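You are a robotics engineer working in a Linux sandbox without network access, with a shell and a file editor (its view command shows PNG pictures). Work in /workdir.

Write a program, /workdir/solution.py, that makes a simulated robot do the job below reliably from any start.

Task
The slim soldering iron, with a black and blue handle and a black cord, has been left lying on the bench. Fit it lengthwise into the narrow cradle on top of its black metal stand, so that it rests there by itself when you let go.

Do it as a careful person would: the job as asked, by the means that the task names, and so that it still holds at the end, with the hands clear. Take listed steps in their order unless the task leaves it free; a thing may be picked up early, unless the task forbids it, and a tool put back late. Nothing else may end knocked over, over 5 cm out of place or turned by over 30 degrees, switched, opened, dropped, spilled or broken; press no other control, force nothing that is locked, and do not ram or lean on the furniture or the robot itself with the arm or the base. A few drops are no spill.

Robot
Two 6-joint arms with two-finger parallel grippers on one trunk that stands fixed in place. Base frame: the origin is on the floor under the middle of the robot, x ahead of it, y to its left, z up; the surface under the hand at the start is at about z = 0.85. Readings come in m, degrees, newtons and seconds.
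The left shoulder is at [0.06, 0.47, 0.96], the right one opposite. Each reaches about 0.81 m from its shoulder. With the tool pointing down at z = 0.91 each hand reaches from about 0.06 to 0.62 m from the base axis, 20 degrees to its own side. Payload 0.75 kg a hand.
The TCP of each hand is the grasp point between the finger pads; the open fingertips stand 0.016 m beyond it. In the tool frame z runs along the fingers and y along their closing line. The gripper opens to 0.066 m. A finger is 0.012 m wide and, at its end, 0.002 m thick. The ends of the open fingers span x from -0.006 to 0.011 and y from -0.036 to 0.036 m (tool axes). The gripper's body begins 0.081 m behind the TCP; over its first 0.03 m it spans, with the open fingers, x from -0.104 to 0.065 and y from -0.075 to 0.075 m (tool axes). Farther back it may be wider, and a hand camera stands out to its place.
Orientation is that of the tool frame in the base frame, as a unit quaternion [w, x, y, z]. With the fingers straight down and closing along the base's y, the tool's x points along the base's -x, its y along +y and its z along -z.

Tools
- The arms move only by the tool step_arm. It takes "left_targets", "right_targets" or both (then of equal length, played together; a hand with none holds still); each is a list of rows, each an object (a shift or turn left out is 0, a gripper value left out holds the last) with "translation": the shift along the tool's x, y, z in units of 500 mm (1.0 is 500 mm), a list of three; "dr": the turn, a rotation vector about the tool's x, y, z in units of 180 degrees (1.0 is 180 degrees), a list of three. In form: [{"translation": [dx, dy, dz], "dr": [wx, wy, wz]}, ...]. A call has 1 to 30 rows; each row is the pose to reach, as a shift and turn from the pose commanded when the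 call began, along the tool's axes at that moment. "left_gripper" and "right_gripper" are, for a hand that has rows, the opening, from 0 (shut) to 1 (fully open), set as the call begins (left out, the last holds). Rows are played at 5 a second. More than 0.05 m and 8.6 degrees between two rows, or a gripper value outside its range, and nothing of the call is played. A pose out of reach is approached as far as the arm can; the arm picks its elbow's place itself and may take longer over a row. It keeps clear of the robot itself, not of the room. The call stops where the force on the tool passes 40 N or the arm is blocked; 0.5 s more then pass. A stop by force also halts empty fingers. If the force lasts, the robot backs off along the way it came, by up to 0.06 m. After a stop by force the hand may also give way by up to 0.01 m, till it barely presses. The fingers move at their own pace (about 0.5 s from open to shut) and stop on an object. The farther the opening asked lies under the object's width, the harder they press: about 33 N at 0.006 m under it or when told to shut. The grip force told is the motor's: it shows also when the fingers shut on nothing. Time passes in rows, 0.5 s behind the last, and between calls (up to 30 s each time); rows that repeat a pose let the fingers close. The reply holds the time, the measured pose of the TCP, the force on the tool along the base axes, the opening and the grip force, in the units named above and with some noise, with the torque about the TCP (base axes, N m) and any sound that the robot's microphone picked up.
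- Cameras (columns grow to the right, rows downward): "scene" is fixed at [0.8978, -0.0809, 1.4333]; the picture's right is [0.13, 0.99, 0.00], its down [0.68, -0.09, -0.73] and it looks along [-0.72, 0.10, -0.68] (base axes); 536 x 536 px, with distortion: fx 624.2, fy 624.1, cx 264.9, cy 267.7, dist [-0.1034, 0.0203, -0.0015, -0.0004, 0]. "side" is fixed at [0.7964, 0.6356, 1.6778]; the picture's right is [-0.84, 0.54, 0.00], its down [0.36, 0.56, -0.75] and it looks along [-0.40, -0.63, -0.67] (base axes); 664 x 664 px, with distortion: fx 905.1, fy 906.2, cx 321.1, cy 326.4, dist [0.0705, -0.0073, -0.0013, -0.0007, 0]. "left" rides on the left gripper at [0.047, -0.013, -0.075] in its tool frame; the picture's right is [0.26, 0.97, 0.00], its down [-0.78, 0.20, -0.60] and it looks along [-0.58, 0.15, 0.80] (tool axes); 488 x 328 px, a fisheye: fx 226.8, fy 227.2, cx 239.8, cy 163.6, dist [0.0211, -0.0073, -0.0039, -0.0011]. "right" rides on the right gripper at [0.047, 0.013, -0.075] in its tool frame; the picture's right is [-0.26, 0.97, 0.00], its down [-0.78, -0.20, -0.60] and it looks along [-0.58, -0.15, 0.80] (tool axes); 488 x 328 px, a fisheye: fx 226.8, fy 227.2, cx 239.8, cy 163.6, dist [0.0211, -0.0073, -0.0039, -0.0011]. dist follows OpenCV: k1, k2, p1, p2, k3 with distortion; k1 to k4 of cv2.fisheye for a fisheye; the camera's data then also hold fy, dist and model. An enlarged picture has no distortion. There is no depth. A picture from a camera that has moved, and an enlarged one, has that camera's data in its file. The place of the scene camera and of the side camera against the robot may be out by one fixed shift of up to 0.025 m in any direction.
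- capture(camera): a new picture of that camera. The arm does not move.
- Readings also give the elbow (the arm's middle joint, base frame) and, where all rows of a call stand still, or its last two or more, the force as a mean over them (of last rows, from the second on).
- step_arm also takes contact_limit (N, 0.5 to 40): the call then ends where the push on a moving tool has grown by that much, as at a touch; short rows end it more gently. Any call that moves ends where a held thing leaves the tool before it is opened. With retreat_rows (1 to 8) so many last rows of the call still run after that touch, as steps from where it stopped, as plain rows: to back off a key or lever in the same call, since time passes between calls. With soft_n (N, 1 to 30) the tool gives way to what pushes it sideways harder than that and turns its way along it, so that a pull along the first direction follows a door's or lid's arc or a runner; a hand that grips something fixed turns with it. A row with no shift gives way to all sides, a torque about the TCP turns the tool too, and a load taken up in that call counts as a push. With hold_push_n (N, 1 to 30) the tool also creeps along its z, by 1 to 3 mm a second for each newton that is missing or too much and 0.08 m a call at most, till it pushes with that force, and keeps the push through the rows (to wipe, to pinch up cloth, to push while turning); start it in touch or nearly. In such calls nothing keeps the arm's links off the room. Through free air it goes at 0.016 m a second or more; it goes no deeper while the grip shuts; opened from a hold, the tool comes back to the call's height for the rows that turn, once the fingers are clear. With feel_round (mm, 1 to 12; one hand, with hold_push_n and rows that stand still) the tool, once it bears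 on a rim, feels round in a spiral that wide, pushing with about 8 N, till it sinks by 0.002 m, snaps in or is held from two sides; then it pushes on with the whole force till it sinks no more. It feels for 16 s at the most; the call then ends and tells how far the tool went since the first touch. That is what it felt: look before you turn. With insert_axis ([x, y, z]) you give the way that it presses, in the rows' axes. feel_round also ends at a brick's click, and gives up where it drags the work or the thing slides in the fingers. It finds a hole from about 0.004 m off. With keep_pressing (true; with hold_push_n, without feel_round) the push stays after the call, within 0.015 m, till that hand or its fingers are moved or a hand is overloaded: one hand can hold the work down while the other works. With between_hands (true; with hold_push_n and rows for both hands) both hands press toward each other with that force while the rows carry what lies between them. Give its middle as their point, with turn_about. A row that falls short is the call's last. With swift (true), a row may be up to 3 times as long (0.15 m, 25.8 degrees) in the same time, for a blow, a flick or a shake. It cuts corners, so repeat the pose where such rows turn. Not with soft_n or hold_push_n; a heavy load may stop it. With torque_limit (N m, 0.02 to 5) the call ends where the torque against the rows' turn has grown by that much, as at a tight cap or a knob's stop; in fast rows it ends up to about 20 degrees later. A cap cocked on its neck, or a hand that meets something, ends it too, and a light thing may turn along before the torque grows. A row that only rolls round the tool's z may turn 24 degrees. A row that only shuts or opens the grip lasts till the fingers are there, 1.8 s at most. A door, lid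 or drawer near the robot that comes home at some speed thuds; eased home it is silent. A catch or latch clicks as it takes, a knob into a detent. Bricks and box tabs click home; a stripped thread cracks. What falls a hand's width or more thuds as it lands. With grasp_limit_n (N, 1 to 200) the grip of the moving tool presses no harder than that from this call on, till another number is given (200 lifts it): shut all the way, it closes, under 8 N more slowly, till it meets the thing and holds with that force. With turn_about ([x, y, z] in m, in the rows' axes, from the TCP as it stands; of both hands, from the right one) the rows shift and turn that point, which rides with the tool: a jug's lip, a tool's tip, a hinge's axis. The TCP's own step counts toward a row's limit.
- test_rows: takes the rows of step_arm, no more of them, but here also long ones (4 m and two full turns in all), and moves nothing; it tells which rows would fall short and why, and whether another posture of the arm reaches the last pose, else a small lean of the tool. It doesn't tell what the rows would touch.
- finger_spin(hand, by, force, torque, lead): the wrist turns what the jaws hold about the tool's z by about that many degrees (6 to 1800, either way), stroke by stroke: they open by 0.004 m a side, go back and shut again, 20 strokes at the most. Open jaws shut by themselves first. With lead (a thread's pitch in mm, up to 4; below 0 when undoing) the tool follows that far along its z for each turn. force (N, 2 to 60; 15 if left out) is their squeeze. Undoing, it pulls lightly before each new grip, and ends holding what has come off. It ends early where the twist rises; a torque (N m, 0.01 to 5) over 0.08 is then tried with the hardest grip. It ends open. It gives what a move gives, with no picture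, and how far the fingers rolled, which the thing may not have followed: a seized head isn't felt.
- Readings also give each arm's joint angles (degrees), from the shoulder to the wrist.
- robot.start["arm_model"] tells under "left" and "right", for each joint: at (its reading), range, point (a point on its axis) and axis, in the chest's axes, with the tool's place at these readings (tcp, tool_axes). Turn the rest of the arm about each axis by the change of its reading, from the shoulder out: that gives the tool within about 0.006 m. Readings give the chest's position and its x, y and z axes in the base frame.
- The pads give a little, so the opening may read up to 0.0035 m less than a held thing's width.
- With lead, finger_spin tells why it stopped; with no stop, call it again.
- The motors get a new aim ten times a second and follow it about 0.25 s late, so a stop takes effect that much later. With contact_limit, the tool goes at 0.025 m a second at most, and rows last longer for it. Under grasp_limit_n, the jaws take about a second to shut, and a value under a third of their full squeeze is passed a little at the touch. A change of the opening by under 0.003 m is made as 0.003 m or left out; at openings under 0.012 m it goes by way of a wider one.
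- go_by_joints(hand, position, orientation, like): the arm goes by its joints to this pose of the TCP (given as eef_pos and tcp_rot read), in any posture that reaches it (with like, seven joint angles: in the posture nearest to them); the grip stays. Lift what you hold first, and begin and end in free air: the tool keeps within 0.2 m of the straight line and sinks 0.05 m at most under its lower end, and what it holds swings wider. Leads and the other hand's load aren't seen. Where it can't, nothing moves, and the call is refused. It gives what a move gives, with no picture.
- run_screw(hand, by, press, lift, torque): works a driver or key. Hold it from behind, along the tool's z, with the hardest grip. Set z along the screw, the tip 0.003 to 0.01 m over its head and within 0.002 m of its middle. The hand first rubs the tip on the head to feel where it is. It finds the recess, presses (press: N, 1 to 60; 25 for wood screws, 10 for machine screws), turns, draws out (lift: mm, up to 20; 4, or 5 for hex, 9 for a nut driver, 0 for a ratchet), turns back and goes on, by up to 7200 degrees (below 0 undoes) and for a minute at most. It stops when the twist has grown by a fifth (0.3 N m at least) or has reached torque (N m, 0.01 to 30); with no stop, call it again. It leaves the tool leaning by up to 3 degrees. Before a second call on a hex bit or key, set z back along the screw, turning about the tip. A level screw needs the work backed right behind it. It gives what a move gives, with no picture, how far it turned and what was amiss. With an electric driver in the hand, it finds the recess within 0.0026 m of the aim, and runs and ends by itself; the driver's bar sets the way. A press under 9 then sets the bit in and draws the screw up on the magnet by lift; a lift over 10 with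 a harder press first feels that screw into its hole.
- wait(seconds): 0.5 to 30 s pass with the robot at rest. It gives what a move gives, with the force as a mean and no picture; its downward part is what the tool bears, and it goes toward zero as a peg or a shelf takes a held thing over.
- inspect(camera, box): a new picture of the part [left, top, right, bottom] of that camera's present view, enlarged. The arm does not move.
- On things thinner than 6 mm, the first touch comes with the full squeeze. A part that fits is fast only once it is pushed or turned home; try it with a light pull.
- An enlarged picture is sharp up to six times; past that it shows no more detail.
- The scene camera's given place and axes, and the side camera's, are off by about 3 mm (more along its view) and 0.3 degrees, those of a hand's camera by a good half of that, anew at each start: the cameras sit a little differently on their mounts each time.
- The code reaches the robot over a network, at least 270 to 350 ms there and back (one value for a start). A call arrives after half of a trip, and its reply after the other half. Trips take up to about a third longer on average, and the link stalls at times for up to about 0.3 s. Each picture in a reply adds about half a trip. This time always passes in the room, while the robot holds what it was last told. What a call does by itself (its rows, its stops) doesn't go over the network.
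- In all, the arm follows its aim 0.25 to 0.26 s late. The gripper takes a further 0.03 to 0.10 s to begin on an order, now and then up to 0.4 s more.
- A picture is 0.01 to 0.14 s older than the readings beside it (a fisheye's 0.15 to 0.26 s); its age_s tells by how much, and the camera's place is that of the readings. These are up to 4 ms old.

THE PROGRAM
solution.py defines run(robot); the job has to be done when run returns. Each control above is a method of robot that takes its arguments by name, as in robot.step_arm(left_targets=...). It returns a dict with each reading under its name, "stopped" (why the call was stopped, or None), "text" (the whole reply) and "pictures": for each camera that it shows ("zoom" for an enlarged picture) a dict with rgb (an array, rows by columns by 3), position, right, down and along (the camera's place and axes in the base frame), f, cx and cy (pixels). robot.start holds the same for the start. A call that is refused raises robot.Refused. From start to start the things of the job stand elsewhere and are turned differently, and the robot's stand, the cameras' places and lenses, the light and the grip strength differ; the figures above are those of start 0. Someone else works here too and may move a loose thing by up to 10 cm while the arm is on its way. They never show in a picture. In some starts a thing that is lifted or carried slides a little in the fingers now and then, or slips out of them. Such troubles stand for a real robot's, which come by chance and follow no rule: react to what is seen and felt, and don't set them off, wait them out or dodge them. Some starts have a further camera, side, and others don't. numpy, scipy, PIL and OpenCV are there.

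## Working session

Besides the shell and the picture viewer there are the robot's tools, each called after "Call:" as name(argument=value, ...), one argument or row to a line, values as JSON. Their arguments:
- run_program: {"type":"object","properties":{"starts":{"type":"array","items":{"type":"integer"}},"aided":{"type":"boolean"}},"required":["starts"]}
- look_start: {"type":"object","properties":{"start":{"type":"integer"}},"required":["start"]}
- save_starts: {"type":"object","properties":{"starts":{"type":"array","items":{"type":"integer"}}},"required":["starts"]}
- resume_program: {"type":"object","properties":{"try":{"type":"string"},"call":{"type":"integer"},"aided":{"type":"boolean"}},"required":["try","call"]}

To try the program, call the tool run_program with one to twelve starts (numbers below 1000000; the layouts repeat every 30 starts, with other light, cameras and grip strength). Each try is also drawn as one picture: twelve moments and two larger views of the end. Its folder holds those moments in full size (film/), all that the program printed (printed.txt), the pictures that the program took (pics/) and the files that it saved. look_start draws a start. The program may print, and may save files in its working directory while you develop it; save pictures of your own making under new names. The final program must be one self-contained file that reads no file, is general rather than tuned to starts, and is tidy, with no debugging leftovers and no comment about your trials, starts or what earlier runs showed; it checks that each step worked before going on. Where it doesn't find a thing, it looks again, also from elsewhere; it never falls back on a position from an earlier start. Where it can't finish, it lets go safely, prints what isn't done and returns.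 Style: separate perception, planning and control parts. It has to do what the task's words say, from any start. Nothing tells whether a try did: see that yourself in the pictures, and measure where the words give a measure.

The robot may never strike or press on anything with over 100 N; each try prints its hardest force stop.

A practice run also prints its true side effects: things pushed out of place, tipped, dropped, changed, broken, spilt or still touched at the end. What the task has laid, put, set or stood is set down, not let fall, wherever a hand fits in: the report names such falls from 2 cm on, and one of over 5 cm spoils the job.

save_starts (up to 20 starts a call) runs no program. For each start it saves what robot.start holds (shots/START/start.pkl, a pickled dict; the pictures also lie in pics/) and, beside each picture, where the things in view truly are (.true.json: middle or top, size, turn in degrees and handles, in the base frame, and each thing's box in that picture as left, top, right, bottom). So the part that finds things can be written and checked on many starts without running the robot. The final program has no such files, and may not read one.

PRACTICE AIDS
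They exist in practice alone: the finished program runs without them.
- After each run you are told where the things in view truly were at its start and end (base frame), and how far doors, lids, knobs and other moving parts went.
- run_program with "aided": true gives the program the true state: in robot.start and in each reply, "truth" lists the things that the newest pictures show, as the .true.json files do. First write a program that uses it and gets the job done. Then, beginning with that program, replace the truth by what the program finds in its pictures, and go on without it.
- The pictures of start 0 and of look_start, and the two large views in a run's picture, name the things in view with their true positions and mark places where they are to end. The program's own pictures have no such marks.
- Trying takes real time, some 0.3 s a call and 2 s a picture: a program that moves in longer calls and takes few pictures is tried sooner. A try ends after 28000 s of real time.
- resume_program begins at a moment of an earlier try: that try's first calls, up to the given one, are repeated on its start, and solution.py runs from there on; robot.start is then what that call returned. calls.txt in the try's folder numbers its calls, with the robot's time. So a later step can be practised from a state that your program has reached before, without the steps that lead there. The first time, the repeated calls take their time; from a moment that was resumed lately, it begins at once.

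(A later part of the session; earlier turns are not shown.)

```bash
cd /workdir && cat src/c_planning.py src/z_dev.py src/x_exp.py; cat xb.sh
```

```text
# ======================================================================================
# Planning
# ======================================================================================

class Kinematics:
    """Reach and wrist roll of an arm with a shoulder, an elbow and a ball wrist."""

    def __init__(self, start, hand):
        model = start["arm_model"][hand]
        points, axes = np.array(model["point"]), np.array(model["axis"])
        self.movable = axes.any(1)
        self.joints = list(itertools.compress(zip(np.array(model["at"]) * DEG, points, unit(axes)), self.movable))
        self.ranges = np.array(model["range"])[self.movable] * DEG
        self.tool_at_rest = pose(Rotation.from_matrix(np.transpose(model["tool_axes"])).as_matrix(), model["tcp"])
        shoulder, elbow, wrist = points[1], points[3], points[5]
        self.shoulder = np.array(start["chest position"]) + shoulder @ np.array(start["chest axes"])
        self.upper, self.fore = np.linalg.norm(elbow - shoulder), np.linalg.norm(wrist - elbow)
        self.tool = np.linalg.norm(model["tcp"] - wrist)

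    def posture(self, tools):
        """For tool frames: the elbow's bend (0 when stretched or out of reach), the wrist's bend and its roll."""
        line = tools[..., :3, 3] - self.tool * tools[..., :3, 2] - self.shoulder
        cosine = ((line ** 2).sum(-1) - self.upper ** 2 - self.fore ** 2) / (2 * self.upper * self.fore)
        bend = np.arccos(np.clip(cosine, -1, 1))
        slope = np.arcsin(unit(line)[..., 2]) - np.arctan2(self.upper * np.sin(bend), self.fore + self.upper * np.cos(bend))
        forearm = unit(line * [1, 1, 0]) * np.cos(slope)[..., None] + UP * np.sin(slope)[..., None]
        x, y, z = np.moveaxis(np.einsum("...i,...ij->...j", forearm, tools[..., :3, :3]), -1, 0)
        return bend, np.arccos(np.clip(z, -1, 1)), np.arctan2(y, -x)

    def within_reach(self, tool):
        """The tool frame, drawn toward the shoulder on the level if the elbow would be all but stretched."""
        line = tool[:3, 3] - self.tool * tool[:3, 2] - self.shoulder
        longest = (self.upper + self.fore) * np.cos(5 * DEG)
        excess = np.linalg.norm(line[:2]) - np.sqrt(max(longest ** 2 - line[2] ** 2, 0))
        return shifted(tool, -max(excess, 0) * unit(line * [1, 1, 0]))

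    def allows(self, angles):
        return np.abs(angles - np.clip(angles, *self.ranges.T)).max() < 1.5 * DEG

    def forward(self, angles):
        """The tool's frame at these joint angles, and its shift and turn for a turn of each joint."""
        chain, axes, points = np.eye(4), [], []
        for angle, (rest, point, axis) in zip(angles, self.joints):
            axes.append(chain[:3, :3] @ axis)
            points.append(apply(chain, point))
            spin = turn(axis * (angle - rest))
            chain = chain @ pose(spin, point - spin @ point)
        tool = chain @ self.tool_at_rest
        return tool, np.c_[np.cross(axes, tool[:3, 3] - points), axes].T

    def solve(self, angles, step, free):
        """Angles that move the tool by step with the free joints alone, and the part of step that is left."""
        weights = np.repeat([1 / MM, 0.5 / DEG], 3)
        goal = nudged(self.forward(angles)[0], step)
        for _ in range(4):
            tool, jacobian = self.forward(angles)
            rows = jacobian * weights[:, None] * free
            angles = angles + np.linalg.solve(rows.T @ rows + 10 * np.eye(6), rows.T @ (step_between(tool, goal) * weights))
        return angles, step_between(self.forward(angles)[0], goal)

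    def bearing(self, point):
        return np.arctan2(point[1] - self.shoulder[1], point[0] - self.shoulder[0])


FACINGS = np.array([1, -1])                     # hand camera toward the tip, toward the cord
PITCHES = np.arange(-40, 41, 4) * DEG           # positive: the fingers slant toward the cord
ROLLS = np.arange(-35, 36, 5) * DEG             # about the iron's axis
NEAR_OPENING = 28 * MM                          # of the fingers while they stand beside the iron
HAND_POINTS = np.vstack([box(*(np.linspace(*side, 2 + np.ptp(side) // 20) for side in (xs, ys)), zs[:1])
                         for xs, ys, zs in HAND_BOXES[:3]]) * MM
FINGER_POINTS = np.array([(x * (6 + 0.27 * back), y * out, 16 - back) for back in (0, 7, 14, 21, 30, 42, 60)
                          for x in (-1, 0, 1) for y in (-1, 1) for out in (7, 16.5 + 0.31 * back)]) * MM


def shortfall(value, enough, scale):
    return (np.maximum(enough - value, 0) / scale) ** 2


def cradle_station(pitch):
    """Where on the iron's axis to pinch so that fingers of that slant fit between the forks."""
    return 2.5 * MM - 12 * MM * np.tan(pitch)


def grasp_frames(facing, pitch, roll, station, depth):
    """Tool frames in the iron's frame, with the fingertips depth beyond its axis; the arguments broadcast."""
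    facing, pitch, roll, station, depth = np.broadcast_arrays(facing, pitch, roll, station, depth)
    angles = np.stack([roll, np.pi + pitch, np.where(facing > 0, np.pi, 0.0)], -1)
    frames = np.tile(np.eye(4), (*pitch.shape, 1, 1))
    frames[..., :3, :3] = Rotation.from_euler("XYZ", angles.reshape(-1, 3)).as_matrix().reshape(*pitch.shape, 3, 3)
    frames[..., :3, 3] = frames[..., :3, 2] * (depth - FINGERTIP)[..., None]
    frames[..., 0, 3] += station
    return frames


def bench_depth(pitch, roll):
    """How far beyond the axis of a lying iron the shut fingertips get before one meets the bench."""
    room = Iron.LYING_HEIGHT - 8 * MM * np.abs(np.sin(roll)) - 5 * MM * np.abs(np.sin(pitch)) * np.cos(roll)
    return room / (np.cos(pitch) * np.cos(roll))


def above_bench(tool):
    """The tool frame, raised if need be till the shut fingertips just meet the bench."""
    tips = apply(tool, np.array(box((-6, 8), (-9, 9), (FINGERTIP / MM,))) * MM)
    return shifted(tool, max(0.0, BENCH_Z - tips[:, 2].min()) * UP)


def all_grasps(stations):
    """Grasps by facing, pitch and roll; stations holds the place on the axis for each pitch."""
    pitches = PITCHES[:, None]
    return grasp_frames(FACINGS[:, None, None], pitches, ROLLS, stations[:, None], bench_depth(pitches, ROLLS))


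def cord_safe_turn(start, end):
    """The turn between two headings of the iron that never swings its cord toward the robot."""
    return wrap(heading(end) + np.pi) - wrap(heading(start) + np.pi)


class Site:
    """The iron at one place, and how awkward each of some grasps (last index: roll) is there."""

    def __init__(self, iron, stand, grasps):
        self.iron, self.tools = iron, axis_frame(iron) @ grasps
        self.raised = iron[2, 3] > BENCH_Z + 25 * MM
        body, fingers = (points @ np.swapaxes(self.tools[..., :3, :3], -1, -2) + self.tools[..., None, :3, 3]
                         for points in (HAND_POINTS, FINGER_POINTS))
        body_room = np.minimum(gap_to_stand(body, stand), body[..., 2] - BENCH_Z - 15 * MM).min(-1)
        finger_room = gap_to_stand(fingers, stand).min(-1)
        cost = shortfall(body_room, 22 * MM, 12 * MM) + shortfall(finger_room, 9 * MM, 4.5 * MM)
        cost += (ROLLS / ((30 if self.raised else 16) * DEG)) ** 2
        self.cost = np.where((body_room > 5 * MM) & (finger_room > 1.5 * MM), cost, np.inf)

    def postures(self, arm, margin=1.0):
        """The cost of each grasp for that arm, and the roll of its last joint; margin 0 allows the very limits."""
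        tools = self.tools.copy()
        tools[..., :3, :3] = turn(-arm.error[3:]) @ tools[..., :3, :3]
        tools[..., :3, 3] += UP * (25 if self.raised else 12) * MM - arm.error[:3]
        bend, wrist_bend, wrist = arm.kinematics.posture(tools)
        usable = bend > (5 + margin * (29 if self.raised else 12)) * DEG
        usable &= wrist_bend < arm.kinematics.ranges[4, 1] - (2 + margin * 6) * DEG
        usable &= np.abs(wrist) < arm.kinematics.ranges[5, 1] - (3 + margin * 8) * DEG
        return np.where(usable, self.cost + shortfall(bend, 46 * DEG, 17 * DEG), np.inf), wrist


def wrist_allows(arm, start, end, start_wrist, end_wrist):
    """Whether the last joint stays in its range while the iron goes from one frame to the other."""
    swing = arm.kinematics.bearing(end[:3, 3]) - arm.kinematics.bearing(start[:3, 3])
    return np.abs(start_wrist + swing - cord_safe_turn(start, end) - end_wrist) < np.pi


class Move:
    """One hand takes the iron with a grasp and puts it at goal, or into the cradle if goal is None."""

    def __init__(self, arm, start, end):
        costs, wrists, rolls = [], [], []
        for site in (start, end):
            cost, wrist = site.postures(arm)
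            rolls.append(cost.argmin(-1))
            costs.append(cost.min(-1))
            wrists.append(np.take_along_axis(wrist, rolls[-1][..., None], -1)[..., 0])
        cost = sum(costs) + (PITCHES / (45 * DEG)) ** 2 + (FACINGS[:, None] < 0) * (1.0 if end.raised else 0.2)
        cost[~wrist_allows(arm, start.iron, end.iron, *wrists)] = np.inf
        best = np.unravel_index(cost.argmin(), cost.shape)
        self.arm, self.cost, self.goal = arm, cost[best], None if end.raised else end.iron
        self.grasp = np.linalg.inv(axis_frame(start.iron)) @ start.tools[best][rolls[0][best]]
        self.kind = (arm.hand, self.goal is None)


def parking_spots(stand, is_bare):
    """Frames for the iron on bare bench near the stand, from where its cord runs off clear of the stand."""
    footprint = np.vstack([IRON_AXIS + [0, y, 0] for y in (-0.02, 0, 0.02)])
    cord_run = np.outer(np.linspace(0, 0.2, 11), [1, 0, 0])
    for dx, dy, yaw in itertools.product(np.arange(-0.06, 0.13, 0.03), np.arange(-0.03, 0.19, 0.035),
                                         np.arange(135, 316, 22.5) * DEG):
        spot = flat_pose(stand[0, 3] + dx, stand[1, 3] + dy, BENCH_Z + Iron.LYING_HEIGHT, yaw)
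        points, cord = apply(spot, footprint), apply(spot, [Iron.TAIL - 0.03, 0, 0]) + cord_run
        if (cord[0, 0] > stand[0, 3] - 0.05 and is_bare(points).mean() > 0.97
                and gap_to_stand(np.vstack([points, cord]), stand).min() > 20 * MM):
            yield spot


def plan_move(arms, iron, stand, is_bare, attempts):
    """The next move: straight into the cradle, or first to a spot from where that goes better.

    attempts counts the moves of each kind made so far; what has not done the job gets dearer.
    """
    crowded = gap_to_stand(apply(iron, IRON_AXIS), stand).min() < 30 * MM
    cradle_grasps = [all_grasps(cradle_station(PITCHES) + shift * MM) for shift in ((0, -4, 4) if crowded else (0,))]
    seats = [Site(cradle_frame(stand, 0.75 * Stand.HOOKED), stand, grasps) for grasps in cradle_grasps]
    moves = [Move(arm, Site(iron, stand, grasps), seat) for grasps, seat in zip(cradle_grasps, seats) for arm in arms]
    options = [(move.cost + attempts[move.kind], move) for move in moves]
    if min(cost for cost, _ in options) > 2.0:
        carry_grasps = [all_grasps(np.full(len(PITCHES), x * MM)) for x in ((-22, -40, -4, 14) if crowded else (-22,))]
        starts = [Site(iron, stand, grasps) for grasps in carry_grasps]
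        for spot in parking_spots(stand, is_bare):
            parked = Site(spot, stand, cradle_grasps[0])
            after = {arm: Move(arm, parked, seats[0]).cost for arm in arms}
            detour = 1.0 + np.linalg.norm(spot[:3, 3] - iron[:3, 3]) / 0.4 + abs(cord_safe_turn(iron, spot)) / 10
            for arm in arms:
                rest = detour + min(cost + (second is arm) for second, cost in after.items())
                if rest < min(cost for cost, _ in options):
                    moves = [Move(arm, start, Site(spot, stand, grasps)) for start, grasps in zip(starts, carry_grasps)]
                    options += [(0.5 * move.cost + rest + attempts[move.kind], move) for move in moves]
    cost, move = min(options, key=lambda option: option[0])
    return move if np.isfinite(cost) else None


def plan_release(arm, goals, stand):
    """The best of the goals for the held iron and the tool frame that puts it there, or None if none will do."""
    iron, wrist_now = arm.frame @ arm.held, arm.kinematics.posture(arm.reading)[2]
    grasp = np.linalg.inv(axis_frame(arm.held, -UP))
    grasps = np.array([pose(turn([roll, 0, 0]), [0, 0, 0]) @ grasp for roll in ROLLS])
    best = (np.inf, None)
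    for goal, extra in goals:
        site = Site(goal, stand, grasps)
        cost, wrist = site.postures(arm, margin=0)
        cost = np.where(wrist_allows(arm, iron, goal, wrist_now, wrist), cost + extra, np.inf)
        if cost.min() < best[0]:
            best = (cost.min(), (goal, site.tools[cost.argmin()]))
    return best[1]


def cradle_goals(stand):
    """The seat where the collar keeps the cord from pulling the iron out, and dearer ones with other finger room."""
    return [(cradle_frame(stand, Stand.HOOKED + ahead * MM), ahead / 1.5) for ahead in range(7)]


def plan_path(arm, end, stand):
    """Tool frames from where the hand is to end, high enough for hand and iron to clear bench and stand.

    Lean and roll change evenly, and the last joint stays inside its range.
    """
    start, down = arm.frame, np.diag([1.0, -1.0, -1.0])
    leans, spins = [], []
    for frame in (start, end):
        lean = Rotation.align_vectors([frame[:3, 2]], [-UP])[0]
        leans.append(lean.as_rotvec())
        spins.append(heading(lean.inv().as_matrix() @ frame[:3, :3]))
    wrists = [arm.kinematics.posture(frame)[2] for frame in (start, end)]
    rough = wrists[0] - wrists[1] + wrap(arm.kinematics.bearing(end[:3, 3]) - arm.kinematics.bearing(start[:3, 3]))
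    spin = rough + wrap(spins[1] - spins[0] - rough)
    points = np.vstack([HAND_POINTS, FINGER_POINTS] + ([] if arm.held is None else [apply(arm.held, IRON_AXIS)]))
    count = 1 + int(max(np.linalg.norm(end[:3, 3] - start[:3, 3]) / 0.01,
                        (abs(spin) + np.linalg.norm(leans[1] - leans[0])) / (3 * DEG)))
    shares = np.linspace(0, 1, count + 1)
    frames = [pose(turn(leans[0] + share * (leans[1] - leans[0])) @ turn(UP * (spins[0] + share * spin)) @ down,
                   start[:3, 3] + share * (end[:3, 3] - start[:3, 3])) for share in shares]
    rises = np.zeros(len(frames))
    for k, frame in enumerate(frames):
        placed = apply(frame, points)
        rises[k] = max(0.0, BENCH_Z + 62 * MM - placed[:, 2].min())
        while stand is not None and gap_to_stand(placed + UP * rises[k], stand).min() < 28 * MM:
            rises[k] += 2 * MM
    steps = np.abs(np.subtract.outer(np.arange(len(frames)), np.arange(len(frames))))
    rises = (rises - 6 * MM * steps).max(1)
    return [shifted(frame, UP * rise) for frame, rise in zip(frames, rises)] + [end]


# ---- development wrapper ----
import pickle, time, traceback
np.set_printoptions(precision=1, suppress=True, linewidth=220)
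_log = open('log.txt', 'w'); _truth = {}; _n = [0]; _job = []
def P(*a): print(*a, file=_log, flush=True)
def true_frames(things):
    T={t['name']:t for t in things};o={}
    if 'iron cradle' in T:
        c=T['iron cradle'];o['stand']=flat_pose(c['top'][0],c['top'][1],c['top'][2]-.036,c['yaw']*DEG)
    if 'soldering iron' in T:
        i=T['soldering iron'];R=turn(UP*i['yaw']*DEG)@turn([0,i['tilt']*DEG,0]);o['iron']=pose(R,np.array(i['centre'])-R[:,0]*.016)
    return o
def brief(f): return f'{f[:3,3]*1e3} y{heading(f)/DEG:.1f} t{np.arcsin(f[2,0])/DEG:.1f}'
class Spy:
    def __init__(s, r): s.r=r; s.start=r.start; s.Refused=r.Refused; s.n=0; s.t=0
    def __getattr__(s, k):
        def call(**a):
            o=getattr(s.r,k)(**a); s.n+=1; s.t=o.get('time_s',s.t)
            if 'truth' in o: _truth.update(true_frames(o['truth']))
            if o.get('stopped') or 'sound' in o['text'] or 'short' in o['text']:
                P('  !! call',s.n,k,o.get('stopped'),[l[:200] for l in o['text'].split('\n') if 'sound' in l or 'short' in l])
            return o
        return call
_fit=Eyes.fit
def fit_(self, searches, things):
    f=_fit(self, searches, things); _n[0]+=1
    pickle.dump(([(v.camera,v.picture,v.mount,n,r,s) for v,n,r,s in searches],{k:(p.expected,p.deviation,p.parent,p.about) for k,p in f.priors.items()},{h:a.opening for h,a in self.arms.items()},f.frames,dict(_truth)),open(f'fit{_n[0]:03d}.pkl','wb'))
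    P(f' fit{_n[0]} c{self.robot.n} t{self.robot.t:.0f}',' '.join(f"{v.camera[:2]}.{n[:2]}{'=' if (v,n) in f.pairs else 'x'}{f.support.get((v,n),0):.2f}/{f.detail.get((v,n),0):.2f}" for v,n,_,_ in searches))
    return f
Eyes.fit=fit_
_look=Eyes.look
def look_(self, names, arm=None, *a):
    f=_look(self,names,arm,*a); o='     iron '+brief(self.things['iron'])
    if arm is not None:
        o+=f' err {arm.error[:3]*1e3}{arm.error[3:]/DEG} w {arm.opening*1e3:.1f}'
        h=np.linalg.inv(arm.frame)@self.things['iron']; k=-h[0,3]/h[0,0]; q=h[:3,3]+k*h[:3,0]
        o+=f' station {k*1e3:.1f} y {q[1]*1e3:.1f} depth {16-q[2]*1e3:.1f} pitch {np.arcsin(-h[2,0])/DEG:.1f} skew {np.arcsin(h[1,0])/DEG:.1f} dd {arm.depth_doubt*1e3:.1f}'
    if 'stand' in names:
        a,fk=seat_errors(self.things['iron'],cradle_frame(self.things['stand'])); o+=f'\n     seat {a*1e3:.1f} y{fk[:,0]*1e3} z{fk[:,1]*1e3} sd{f.doubt("iron","stand",axis_frame(self.things["iron"]))*1e3} stand {brief(self.things["stand"])}'
        if len(_truth)==2: a,fk=seat_errors(_truth['iron'],cradle_frame(_truth['stand'])); o+=f' TRUE {a*1e3:.1f} y{fk[:,0]*1e3} z{(_truth["iron"][2,3]+_truth["iron"][2,0]*.016-.8933)*1e3:.1f} st{heading(_truth["stand"])/DEG:.0f}'
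    elif 'iron' in _truth: o+=' TRUE '+brief(_truth['iron'])
    P(o); return f
Eyes.look=look_
def gdesc(g):
    z=g[:3,2]; roll=np.arctan2(z[1],-z[2]); return f'f{np.sign(g[0,0]):.0f} p{-np.arcsin(z[0])/DEG:.0f} r{roll/DEG:.0f}'
_plan=plan_move
def plan_move(*a,**k):
    t=time.process_time(); m=_plan(*a,**k)
    P('PLAN',m and (m.arm.hand,f'cost {m.cost:.1f} {gdesc(m.grasp)}',m.goal is not None and brief(m.goal)),f'{time.process_time()-t:.1f}s'); return m
ARM_KEYS=('easy_bend','lead','error','corrected_at','borrowed','held','depth_doubt')
def save_job(j):
    pickle.dump(dict(start=dict(j.robot.start),arms={h:{k:getattr(a,k) for k in ARM_KEYS} for h,a in j.arms.items()},eyes={k:getattr(j.eyes,k) for k in ('cameras','levelled','things')},job={k:getattr(j,k) for k in ('attempts','pickup')}),open(f'job{j.robot.n:03d}.pkl','wb'))
def load_job(robot,path):
    d=pickle.load(open(path,'rb')); now=robot.start
    robot.start={**d['start'],**{k:v for k,v in now.items() if k!='pictures'}}
    j=Job(robot)
    for h,a in j.arms.items(): a.__dict__.update(d['arms'][h])
    j.eyes.__dict__.update(d['eyes']); j.__dict__.update(d['job']); return j
def trace(cls,name):
    g=getattr(cls,name)
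    def w(self,*a,**k):
        if name in ('seat','let_go','set_down','pick'): save_job(self)
        P(f'> {name} c{self.robot.n}'); r=g(self,*a,**k)
        if r is not None: P(f'< {name} {r if not isinstance(r,np.ndarray) else ""}')
        return r
    setattr(cls,name,w)
for _k in ('pick','seat','set_down','let_go','level','survey','search_with_hands','put_back','put_back_blind','recover','do'):
    if hasattr(Job,_k): trace(Job,_k)
_follow=Arm.follow
def follow_(self,frames,*a,**k):
    b=self.frame; w=step_between(b,frames[-1])
    try: _follow(self,frames,*a,**k)
    finally:
        d=step_between(frames[-1],self.frame)
        P(f'       {self.hand[0]} go{len(frames)} {w[:3]*1e3} {np.linalg.norm(w[3:])/DEG:.1f} off {d[:3]*1e3} {np.linalg.norm(d[3:])/DEG:.1f} F{np.round(self.state[self.hand+"_ft_force"]).astype(int)} el {self.state[self.hand+"_joint angles"][3]:.0f} wr {self.state[self.hand+"_joint angles"][6]:.0f}')
Arm.follow=follow_
_bt=Arm.by_turns
def bt_(*a):
    c=_bt(*a); P('       by turns',len(c)); return c
Arm.by_turns=staticmethod(bt_)
_si=Setback.__init__
def si_(self,*a): P('SETBACK',*a); _si(self,*a)
Setback.__init__=si_
_run=run
def run(robot):
    try: _run(Spy(robot))
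    except Exception: P(traceback.format_exc()); raise
def smooth_turns(start,end,lead,first):
    count = 1 + int(abs(end - start)[1] / (1.5 * DEG))
    angles, commands = start, []
    for moving in (first, ~first) * count:
        commands += [angles + lead * moving * k for k in (0,.5,1)]
        commands += [angles + (end - start) / count * moving * k + lead * moving for k in (.1,.3,.5,.7,.9,1,1)]
        angles = angles + (end - start) / count * moving
    return commands
Arm.by_turns=staticmethod(smooth_turns)
def follow1(self,frames,stride=0.02,opening=None):
    self.play([self.kinematics.forward(angles)[0] for angles in self.commands(frames, stride)], opening)
Arm.follow=follow1
def run(robot):
    robot=Spy(robot); j=Job(robot); arm=j.arms['right']
    j.park(j.arms['left'])
    R=turn(UP*0.85)@turn([0,-28*DEG,0])@FINGERS_DOWN
    d=np.array([np.cos(.85),np.sin(.85),0]); s=arm.kinematics.shoulder*[1,1,0]
    def at(r,z=0.95): return pose(R,s+d*r+UP*z)
    arm.easy_bend=0; j.travel(arm,at(.62,.93))
    for eb,st in ((0,.007),(0,.003),(0,.0012),(50,.007)):
        o=''
        for rep in range(4):
            for r,z in ((.68,.90),(.65,.93)):
                arm.easy_bend=eb*DEG if r<.66 else 0
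                for k in range(6):
                    try: arm.glide(at(r,z),st if r<.66 else .007); break
                    except Setback as e: o+='S'+str(e).split('row ')[-1][:2].strip()+f"@{arm.state['right_joint angles'][3]:.0f} "
                o+=f"{'in' if r<.66 else 'out'}{arm.state['right_joint angles'][3]:.0f}:{np.linalg.norm(arm.state['right_ft_force']):.0f} "
        print(eb,st,o)
#!/bin/bash
cd /workdir; cat src/[a-e]_*.py src/z_dev.py src/x_exp.py > solution.py
```

```bash
cd /workdir && sed -n 1,330p src/b_perception.py
```

```text
# ======================================================================================
# Perception
# ======================================================================================

def ramp(value, low, high):
    return np.clip((value - low) / (high - low), 0, 1)


def sample(image, pixels):
    pixels = pixels.astype(np.float32)
    return cv2.remap(image, pixels[..., 0], pixels[..., 1], cv2.INTER_LINEAR, borderMode=cv2.BORDER_REPLICATE)


class View:
    """One picture: its lens, its place on the body that carries it, and maps of the materials in it."""

    def __init__(self, camera, picture, carrier):
        self.camera, self.picture = camera, picture
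        axes = np.column_stack([picture[name] for name in ("right", "down", "along")])
        self.mount = np.linalg.inv(carrier) @ pose(Rotation.from_matrix(axes).as_matrix(), picture["position"])
        self.height, self.width = picture["rgb"].shape[:2]
        colour = cv2.GaussianBlur(picture["rgb"].astype(np.float32), (0, 0), 0.8) + 8
        warmth = np.log(colour[..., 0] / colour[..., 2])
        green = np.log(colour[..., 1] / np.sqrt(colour[..., 0] * colour[..., 2]))
        light = colour.max(2)
        wood = (warmth > 0.35) & (warmth < 1.2) & (green > 0) & (green < 0.25) & (light > 90)
        wood_warmth, wood_light = 0.65, 185.0
        if wood.mean() > 0.03:
            wood_warmth, wood_light = np.median(warmth[wood]), np.median(light[wood])
        warmth -= np.float32(np.clip(wood_warmth - 0.65, -0.15, 0.15))
        self.wood = wood
        self.tone = np.sqrt(colour / np.float32(wood_light))
        light /= np.float32(wood_light)
        dark = ramp(warmth * light, 0.27, 0.07) * ramp(warmth, -0.75, -0.3) * ramp(light, 0.95, 0.6)
        self.maps = {DARK: dark.astype(np.float32), BLUE: ramp(warmth, -0.25, -0.8).astype(np.float32)}

    def project(self, frame, points):
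        """Pixels of base-frame points for the camera standing at frame."""
        lens = self.picture
        x, y, z = np.moveaxis((points - frame[:3, 3]) @ frame[:3, :3], -1, 0)
        if lens.get("model") == "fisheye":
            radius = np.maximum(np.hypot(x, y), 1e-9)
            angle = np.minimum(np.arctan2(radius, z), 1.5)
            scale = angle * np.polyval([*lens["dist"][::-1], 1], angle ** 2) / radius
            a, b = x * scale, y * scale
        else:
            a, b = x / np.maximum(z, 1e-3), y / np.maximum(z, 1e-3)
            if lens.get("dist") is not None:
                k1, k2, p1, p2, k3 = lens["dist"]
                square = np.minimum(a * a + b * b, 1.5)
                scale = np.polyval([k3, k2, k1, 1], square)
                a, b = (a * scale + 2 * p1 * a * b + p2 * (square + 2 * a * a),
                        b * scale + 2 * p2 * a * b + p1 * (square + 2 * b * b))
        return np.stack([lens["f"] * a + lens["cx"], lens.get("fy", lens["f"]) * b + lens["cy"]], -1)

    def contains(self, pixels, margin=3):
        u, v = pixels[..., 0], pixels[..., 1]
        inside = (u > margin) & (v > margin) & (u < self.width - 1 - margin) & (v < self.height - 1 - margin)
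        if self.picture.get("model") == "fisheye":
            inside &= np.hypot(u - self.picture["cx"], v - self.picture["cy"]) < self.picture["f"]
        return inside


def first_hits(eye, rays, bodies):
    """Distance, material and surface normal of what each ray meets first; bodies are (frame, solids)."""
    distance, material = np.full(len(rays), np.inf), np.full(len(rays), BENCH)
    normal = np.zeros((len(rays), 3))
    for frame, solids in bodies:
        local_eye, local_rays = (eye - frame[:3, 3]) @ frame[:3, :3], rays @ frame[:3, :3]
        for solid in solids:
            reach, face = solid.hit(local_eye, local_rays)
            nearer = reach < distance
            distance[nearer], material[nearer] = reach[nearer], solid.material
            normal[nearer] = face[nearer] @ frame[:3, :3].T
    return distance, material, normal


class Outline:
    """The edge points of a thing that a view should show.

    Each normal points away from the blue or dark side; kind is that side's material, or STEEL
    for an edge that shows only as some change of tone.
    """

    def __init__(self, view, camera, shape, frame, bodies):
        eye = camera[:3, 3]
        points, tangents = shape.edges((eye - frame[:3, 3]) @ frame[:3, :3])
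        points, tangents = apply(frame, points), tangents @ frame[:3, :3].T
        distance = np.linalg.norm(points - eye, axis=1)
        across = np.cross(unit(points - eye), tangents)
        keep = np.linalg.norm(across, axis=1) > 0.3
        across = unit(across)
        (far_a, a, face_a), (far_b, b, face_b) = (
            first_hits(eye, unit(points + side * 0.45 * MM * across - eye), bodies) for side in (-1, 1))
        keep &= np.abs(np.minimum(far_a, far_b) - distance) < 3.5 * MM
        keep &= (a != ROBOT) & (b != ROBOT)
        jump = np.abs(np.minimum(far_a, 9) - np.minimum(far_b, 9)) > 4 * MM
        keep &= (a != b) | jump | ((face_a * face_b).sum(1) < 0.3)
        kind = np.where((a == BLUE) != (b == BLUE), BLUE, np.where((a == DARK) != (b == DARK), DARK, STEEL))
        across[(kind != STEEL) & (b == kind)] *= -1
        pixels = view.project(camera, points)
        keep &= view.contains(pixels)
        run = unit(view.project(camera, points + 0.1 * MM * tangents) - pixels)
        normals = np.c_[run[:, 1], -run[:, 0]]
        density = ((view.project(camera, points + 0.1 * MM * across) - pixels) * normals).sum(1) / (0.1 * MM)
        normals *= np.sign(density)[:, None]
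        self.points, self.across, self.kind = points[keep], across[keep], kind[keep]
        self.pixels, self.normals, self.density = pixels[keep], normals[keep], np.abs(density[keep])


def step_maps(maps, valid, gap):
    """For each material and each of 16 directions: how clearly the material ends at a pixel."""
    result = {}
    for material, image in maps.items():
        image = cv2.GaussianBlur(image, (0, 0), gap / 2)
        size = image.shape[::-1]
        for index in range(8):
            dx, dy = gap * np.cos(index * np.pi / 8), gap * np.sin(index * np.pi / 8)
            step = (cv2.warpAffine(image, np.float32([[1, 0, dx], [0, 1, dy]]), size) -
                    cv2.warpAffine(image, np.float32([[1, 0, -dx], [0, 1, -dy]]), size)) * valid
            result[material, index], result[material, index + 8] = np.clip(step, 0, 0.7), np.clip(-step, 0, 0.7)
    return result


def match_scores(steps, pixels, normals, kinds, size):
    """Mean step strength under an outline for each of its shifts (0 <= shift < size)."""
    total = np.zeros(size[::-1], np.float32)
    bins = np.round(np.arctan2(normals[:, 1], normals[:, 0]) / (np.pi / 8)).astype(int) % 16
    for (u, v), index, kind in zip(np.round(pixels).astype(int), bins, kinds):
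        total += steps[kind, index][v:v + size[1], u:u + size[0]]
    return total / (0.7 * max(len(pixels), 1))


def robot_mask(view, camera, bodies):
    """1 where the picture is free of the hands, else 0."""
    mask = np.ones((view.height, view.width), np.float32)
    share = np.linspace(0, 1, 7)[:, None, None, None]
    for frame, solids in bodies:
        for solid in solids:
            if solid.material == ROBOT:
                corners = apply(frame, solid.corners)
                points = (corners[:, None] * share + corners[None] * (1 - share)).reshape(-1, 3)
                points = points[unit(points - camera[:3, 3]) @ camera[:3, 2] > 0.3]
                if len(points) > 30:
                    hull = cv2.convexHull(np.clip(view.project(camera, points), -3000, 3000).astype(np.int32))
                    cv2.fillConvexPoly(mask, hull, 0)
    return cv2.erode(mask, np.ones((3, 3)))


def search_outline(view, outline, mask, reach, swing):
    """Slide, turn and scale an outline over the picture; gives its best score and offsets along the normals."""
    clear = np.flatnonzero(outline.kind != STEEL)
    if len(clear) < 25:
        return 0.0, None
    clear = clear[::max(1, len(clear) // 110)]
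    cell = max(1.0, np.median(outline.density) * 0.8 * MM)
    span = int(reach * np.median(outline.density) / cell) + 2
    centre = outline.pixels[clear].mean(0)
    spread = (outline.pixels - centre) / cell
    half = int(1.15 * np.linalg.norm(spread[clear], axis=1).max()) + 2
    axis = np.arange(-half - span, half + span + 1) * cell
    grid = np.stack(np.meshgrid(axis, axis), -1) + centre
    maps = {kind: sample(cv2.GaussianBlur(image, (0, 0), cell / 2), grid) for kind, image in view.maps.items()}
    steps = step_maps(maps, sample(mask, grid) * view.contains(grid).astype(np.float32), 1.6)
    angles = np.linspace(-swing, swing, 2 * int(np.ceil(swing / (2 * DEG))) + 1)
    scales = (0.88, 0.92, 0.96, 1, 1.04, 1.08, 1.13) if view.camera in HANDS else (0.98, 1, 1.02)
    best = (0.0, None)
    for angle, scale in itertools.product(angles, scales):
        spin = turn(UP * angle)[:2, :2]
        placed = scale * spread @ spin.T
        scores = match_scores(steps, placed[clear] + half, outline.normals[clear] @ spin.T,
                              outline.kind[clear], (2 * span + 1, 2 * span + 1))
        _, score, _, place = cv2.minMaxLoc(scores)
        if score > best[0]:
            moved = centre + (placed + np.array(place) - span) * cell - outline.pixels
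            best = (score, (moved * outline.normals).sum(1))
    return best


def measure_edges(view, outline, reach):
    """Find each edge along its normal; gives the offsets in pixels and how clear each edge is (0 to 1)."""
    limit = np.maximum(reach * outline.density, 1.5)[:, None]
    count = int(2 * min(limit.max(), 20)) + 4
    offsets = np.arange(-count, count + 1) / 2
    line = outline.pixels[:, None] + offsets[:, None] * outline.normals[:, None]
    run = (outline.normals[:, ::-1] * [1, -1] * np.maximum(0.5 * MM * outline.density, 0.6)[:, None])[:, None]

    def profile(image):
        return sum(sample(image, line + k * run) for k in (-1, 0, 1)) / 3

    contrast = np.linalg.norm(np.gradient(profile(view.tone), axis=1), axis=2) * 2
    score = contrast.copy()
    clarity = ramp(contrast, 0.012, 0.07) * 0.5
    span = int(np.clip(1.5 * MM * np.median(outline.density), 4, 8))
    for kind, image in view.maps.items():
        rows = outline.kind == kind
        share = np.pad(profile(image)[rows], ((0, 0), (span, span)), mode="edge")
        drop = np.clip(share[:, :-2 * span] - share[:, 2 * span:], 0, 1)
        score[rows], clarity[rows] = np.sqrt(drop) * contrast[rows], ramp(drop, 0.05, 0.45)
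    peak = np.zeros(score.shape, bool)
    peak[:, 1:-1] = (score[:, 1:-1] > score[:, :-2]) & (score[:, 1:-1] >= score[:, 2:])
    merit = peak * score * (1 - 0.6 * (offsets / limit) ** 2) * (np.abs(offsets) <= limit)
    rows, best = np.arange(len(score)), np.clip(merit.argmax(1), 1, 2 * count - 1)
    before, at, after = (score[rows, best + k] for k in (-1, 0, 1))
    fraction = np.clip(0.5 * (after - before) / np.maximum(2 * at - before - after, 1e-9), -0.5, 0.5)
    return offsets[best] + fraction / 2, clarity[rows, best] * (merit[rows, best] > 0)


class Prior:
    """Where a frame is expected, in the base frame or a parent's.

    The deviations of shift and turn hold at the frame's origin along the parent's axes, or in the frame about.
    """

    def __init__(self, expected, shift, spin, parent=None, about=None):
        self.expected, self.parent = expected, parent
        self.about = pose(np.eye(3), expected[:3, 3]) if about is None else about
        self.deviation = np.r_[np.broadcast_to(shift, 3), np.broadcast_to(spin, 3)]


def carried(lever):
    """Turns the step of a frame into that of a frame fixed to it at the end of a lever."""
    matrix = np.eye(6)
    matrix[:3, 3:] = np.cross(lever, np.eye(3))
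    return matrix


class Fit:
    """Joint estimate of the frames of things, hands and fixed cameras from the edges in some views.

    searches: (view, name of a thing, how far and by what angle it may be off).
    priors: name -> Prior, parents first.  openings: hand -> finger opening.
    """
    STAGES = (3.0 * MM, 2.2 * MM, 1.5 * MM, 1.0 * MM, 0.8 * MM, 0.8 * MM)
    SLACK = np.array([0.2 * MM, 0.2 * MM, 0.006, 0.12 * MM])   # a view's own bias: shift, size, edge width
    HELD_SLACK = SLACK * [1, 1, 6, 1]                          # little of a held thing shows to the hand
    ENOUGH = 0.5                    # share of an outline that a view has to show to be used
    SURE = 1.0                      # quality from which a match is taken for the thing

    def __init__(self, searches, priors, openings):
        self.priors, self.frames = priors, {}
        for name, prior in priors.items():
            self.frames[name] = self.frames.get(prior.parent, np.eye(4)) @ prior.expected
        self.grippers = {hand: gripper_solids(opening) for hand, opening in openings.items()}
        self.support, self.detail = {}, {}
        rough = {}
        for view, name, reach, swing in searches:
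            outline = self.outline(view, name)
            mask = robot_mask(view, self.camera(view), self.bodies(view))
            score, offsets = search_outline(view, outline, mask, reach, swing)
            if score > 0.3:
                rough[view, name] = (outline, offsets, (outline.kind != STEEL) / (3 * MM) ** 2)
        self.pairs = list(rough)
        start = self.frames
        while True:
            self.frames = start
            self.solve([rough[pair] for pair in self.pairs], 4, None)
            self.refine()
            worst = min(self.pairs, key=self.support.get, default=None)
            if worst is None or self.support[worst] >= self.ENOUGH:
                break
            self.pairs.remove(worst)

    def camera(self, view):
        return self.frames[view.camera] @ view.mount

    def bodies(self, view):
        things = [(self.frames[name], SHAPES[name].solids) for name in SHAPES if name in self.frames]
        return things + [(self.frames[hand], solids[:4] if hand == view.camera else solids)
                         for hand, solids in self.grippers.items()]

    def outline(self, view, name):
        return Outline(view, self.camera(view), SHAPES[name], self.frames[name], self.bodies(view))

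    def refine(self):
        for reach in self.STAGES:
            edges = []
            for view, name in self.pairs:
                outline = self.outline(view, name)
                offsets, clarity = measure_edges(view, outline, reach) if len(outline.kind) else np.zeros((2, 0))
                noise = np.hypot(0.25 * MM, 0.4 / outline.density)
                edges.append((outline, offsets, clarity / noise ** 2))
                close = (clarity > 0.3) & (np.abs(offsets) < np.maximum(0.6 * MM * outline.density, 1.0))
                clear = outline.kind != STEEL
                self.support[view, name] = close[clear].sum() / max(clear.sum(), 30)
                self.detail[view, name] = close[~clear].sum() / max((~clear).sum(), 30)
            self.solve(edges, 4, reach / 3)

    def prior_equations(self, name, size):
        """Rows and gaps, in units of the deviations, that pull a frame to where it is expected."""
        prior, frame = self.priors[name], self.frames[name]
        parent = self.frames.get(prior.parent, np.eye(4))
        rows = np.zeros((6, size))
        rows[:, self.slots[name]] = np.eye(6)
        if prior.parent is not None:
            rows[:, self.slots[prior.parent]] = -carried(frame[:3, 3] - parent[:3, 3])
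        lever = parent[:3, :3] @ (prior.about - prior.expected)[:3, 3]
        whiten = np.kron(np.eye(2), (parent @ prior.about)[:3, :3].T) @ carried(lever) / prior.deviation[:, None]
        return whiten @ rows, whiten @ step_between(frame, parent @ prior.expected)

    def solve(self, edges, rounds, scale):
        """Robust Gauss-Newton steps that move the frames so that the outlines meet the measured edges."""
        names = list(self.frames)
        self.slots = {name: slice(6 * k, 6 * k + 6) for k, name in enumerate(names)}
        size = 6 * len(names) + 4 * len(edges)
        local = [apply(np.linalg.inv(self.frames[name]), edge[0].points) for (_, name), edge in zip(self.pairs, edges)]
        bias = np.zeros((len(edges), 4))
        for _ in range(rounds):
            matrix, vector = np.zeros((size, size)), np.zeros(size)
            for name in names:
                rows, gap = self.prior_equations(name, size)
                matrix += rows.T @ rows
                vector += rows.T @ gap
            for k, ((view, name), (outline, offsets, weight)) in enumerate(zip(self.pairs, edges)):
                own = slice(6 * len(names) + 4 * k, 6 * len(names) + 4 * k + 4)
                slack = self.HELD_SLACK if self.priors[name].parent == view.camera else self.SLACK
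                matrix[own, own] += np.diag(1 / slack ** 2)
                vector[own] -= bias[k] / slack ** 2
                if len(offsets) == 0:
                    continue
                camera, points = self.camera(view), apply(self.frames[name], local[k])
                pixels = view.project(camera, points)
                moves = view.project(camera, points + 1e-5 * np.eye(3)[:, None]) - pixels
                slope = (moves * outline.normals).sum(2).T / (1e-5 * outline.density[:, None])
                rows = np.zeros((len(points), size))
                for moved, sign in ((name, 1), (view.camera, -1)):
                    lever = points - self.frames[moved][:3, 3]
                    rows[:, self.slots[moved]] = sign * np.c_[slope, np.cross(lever, slope)]
```

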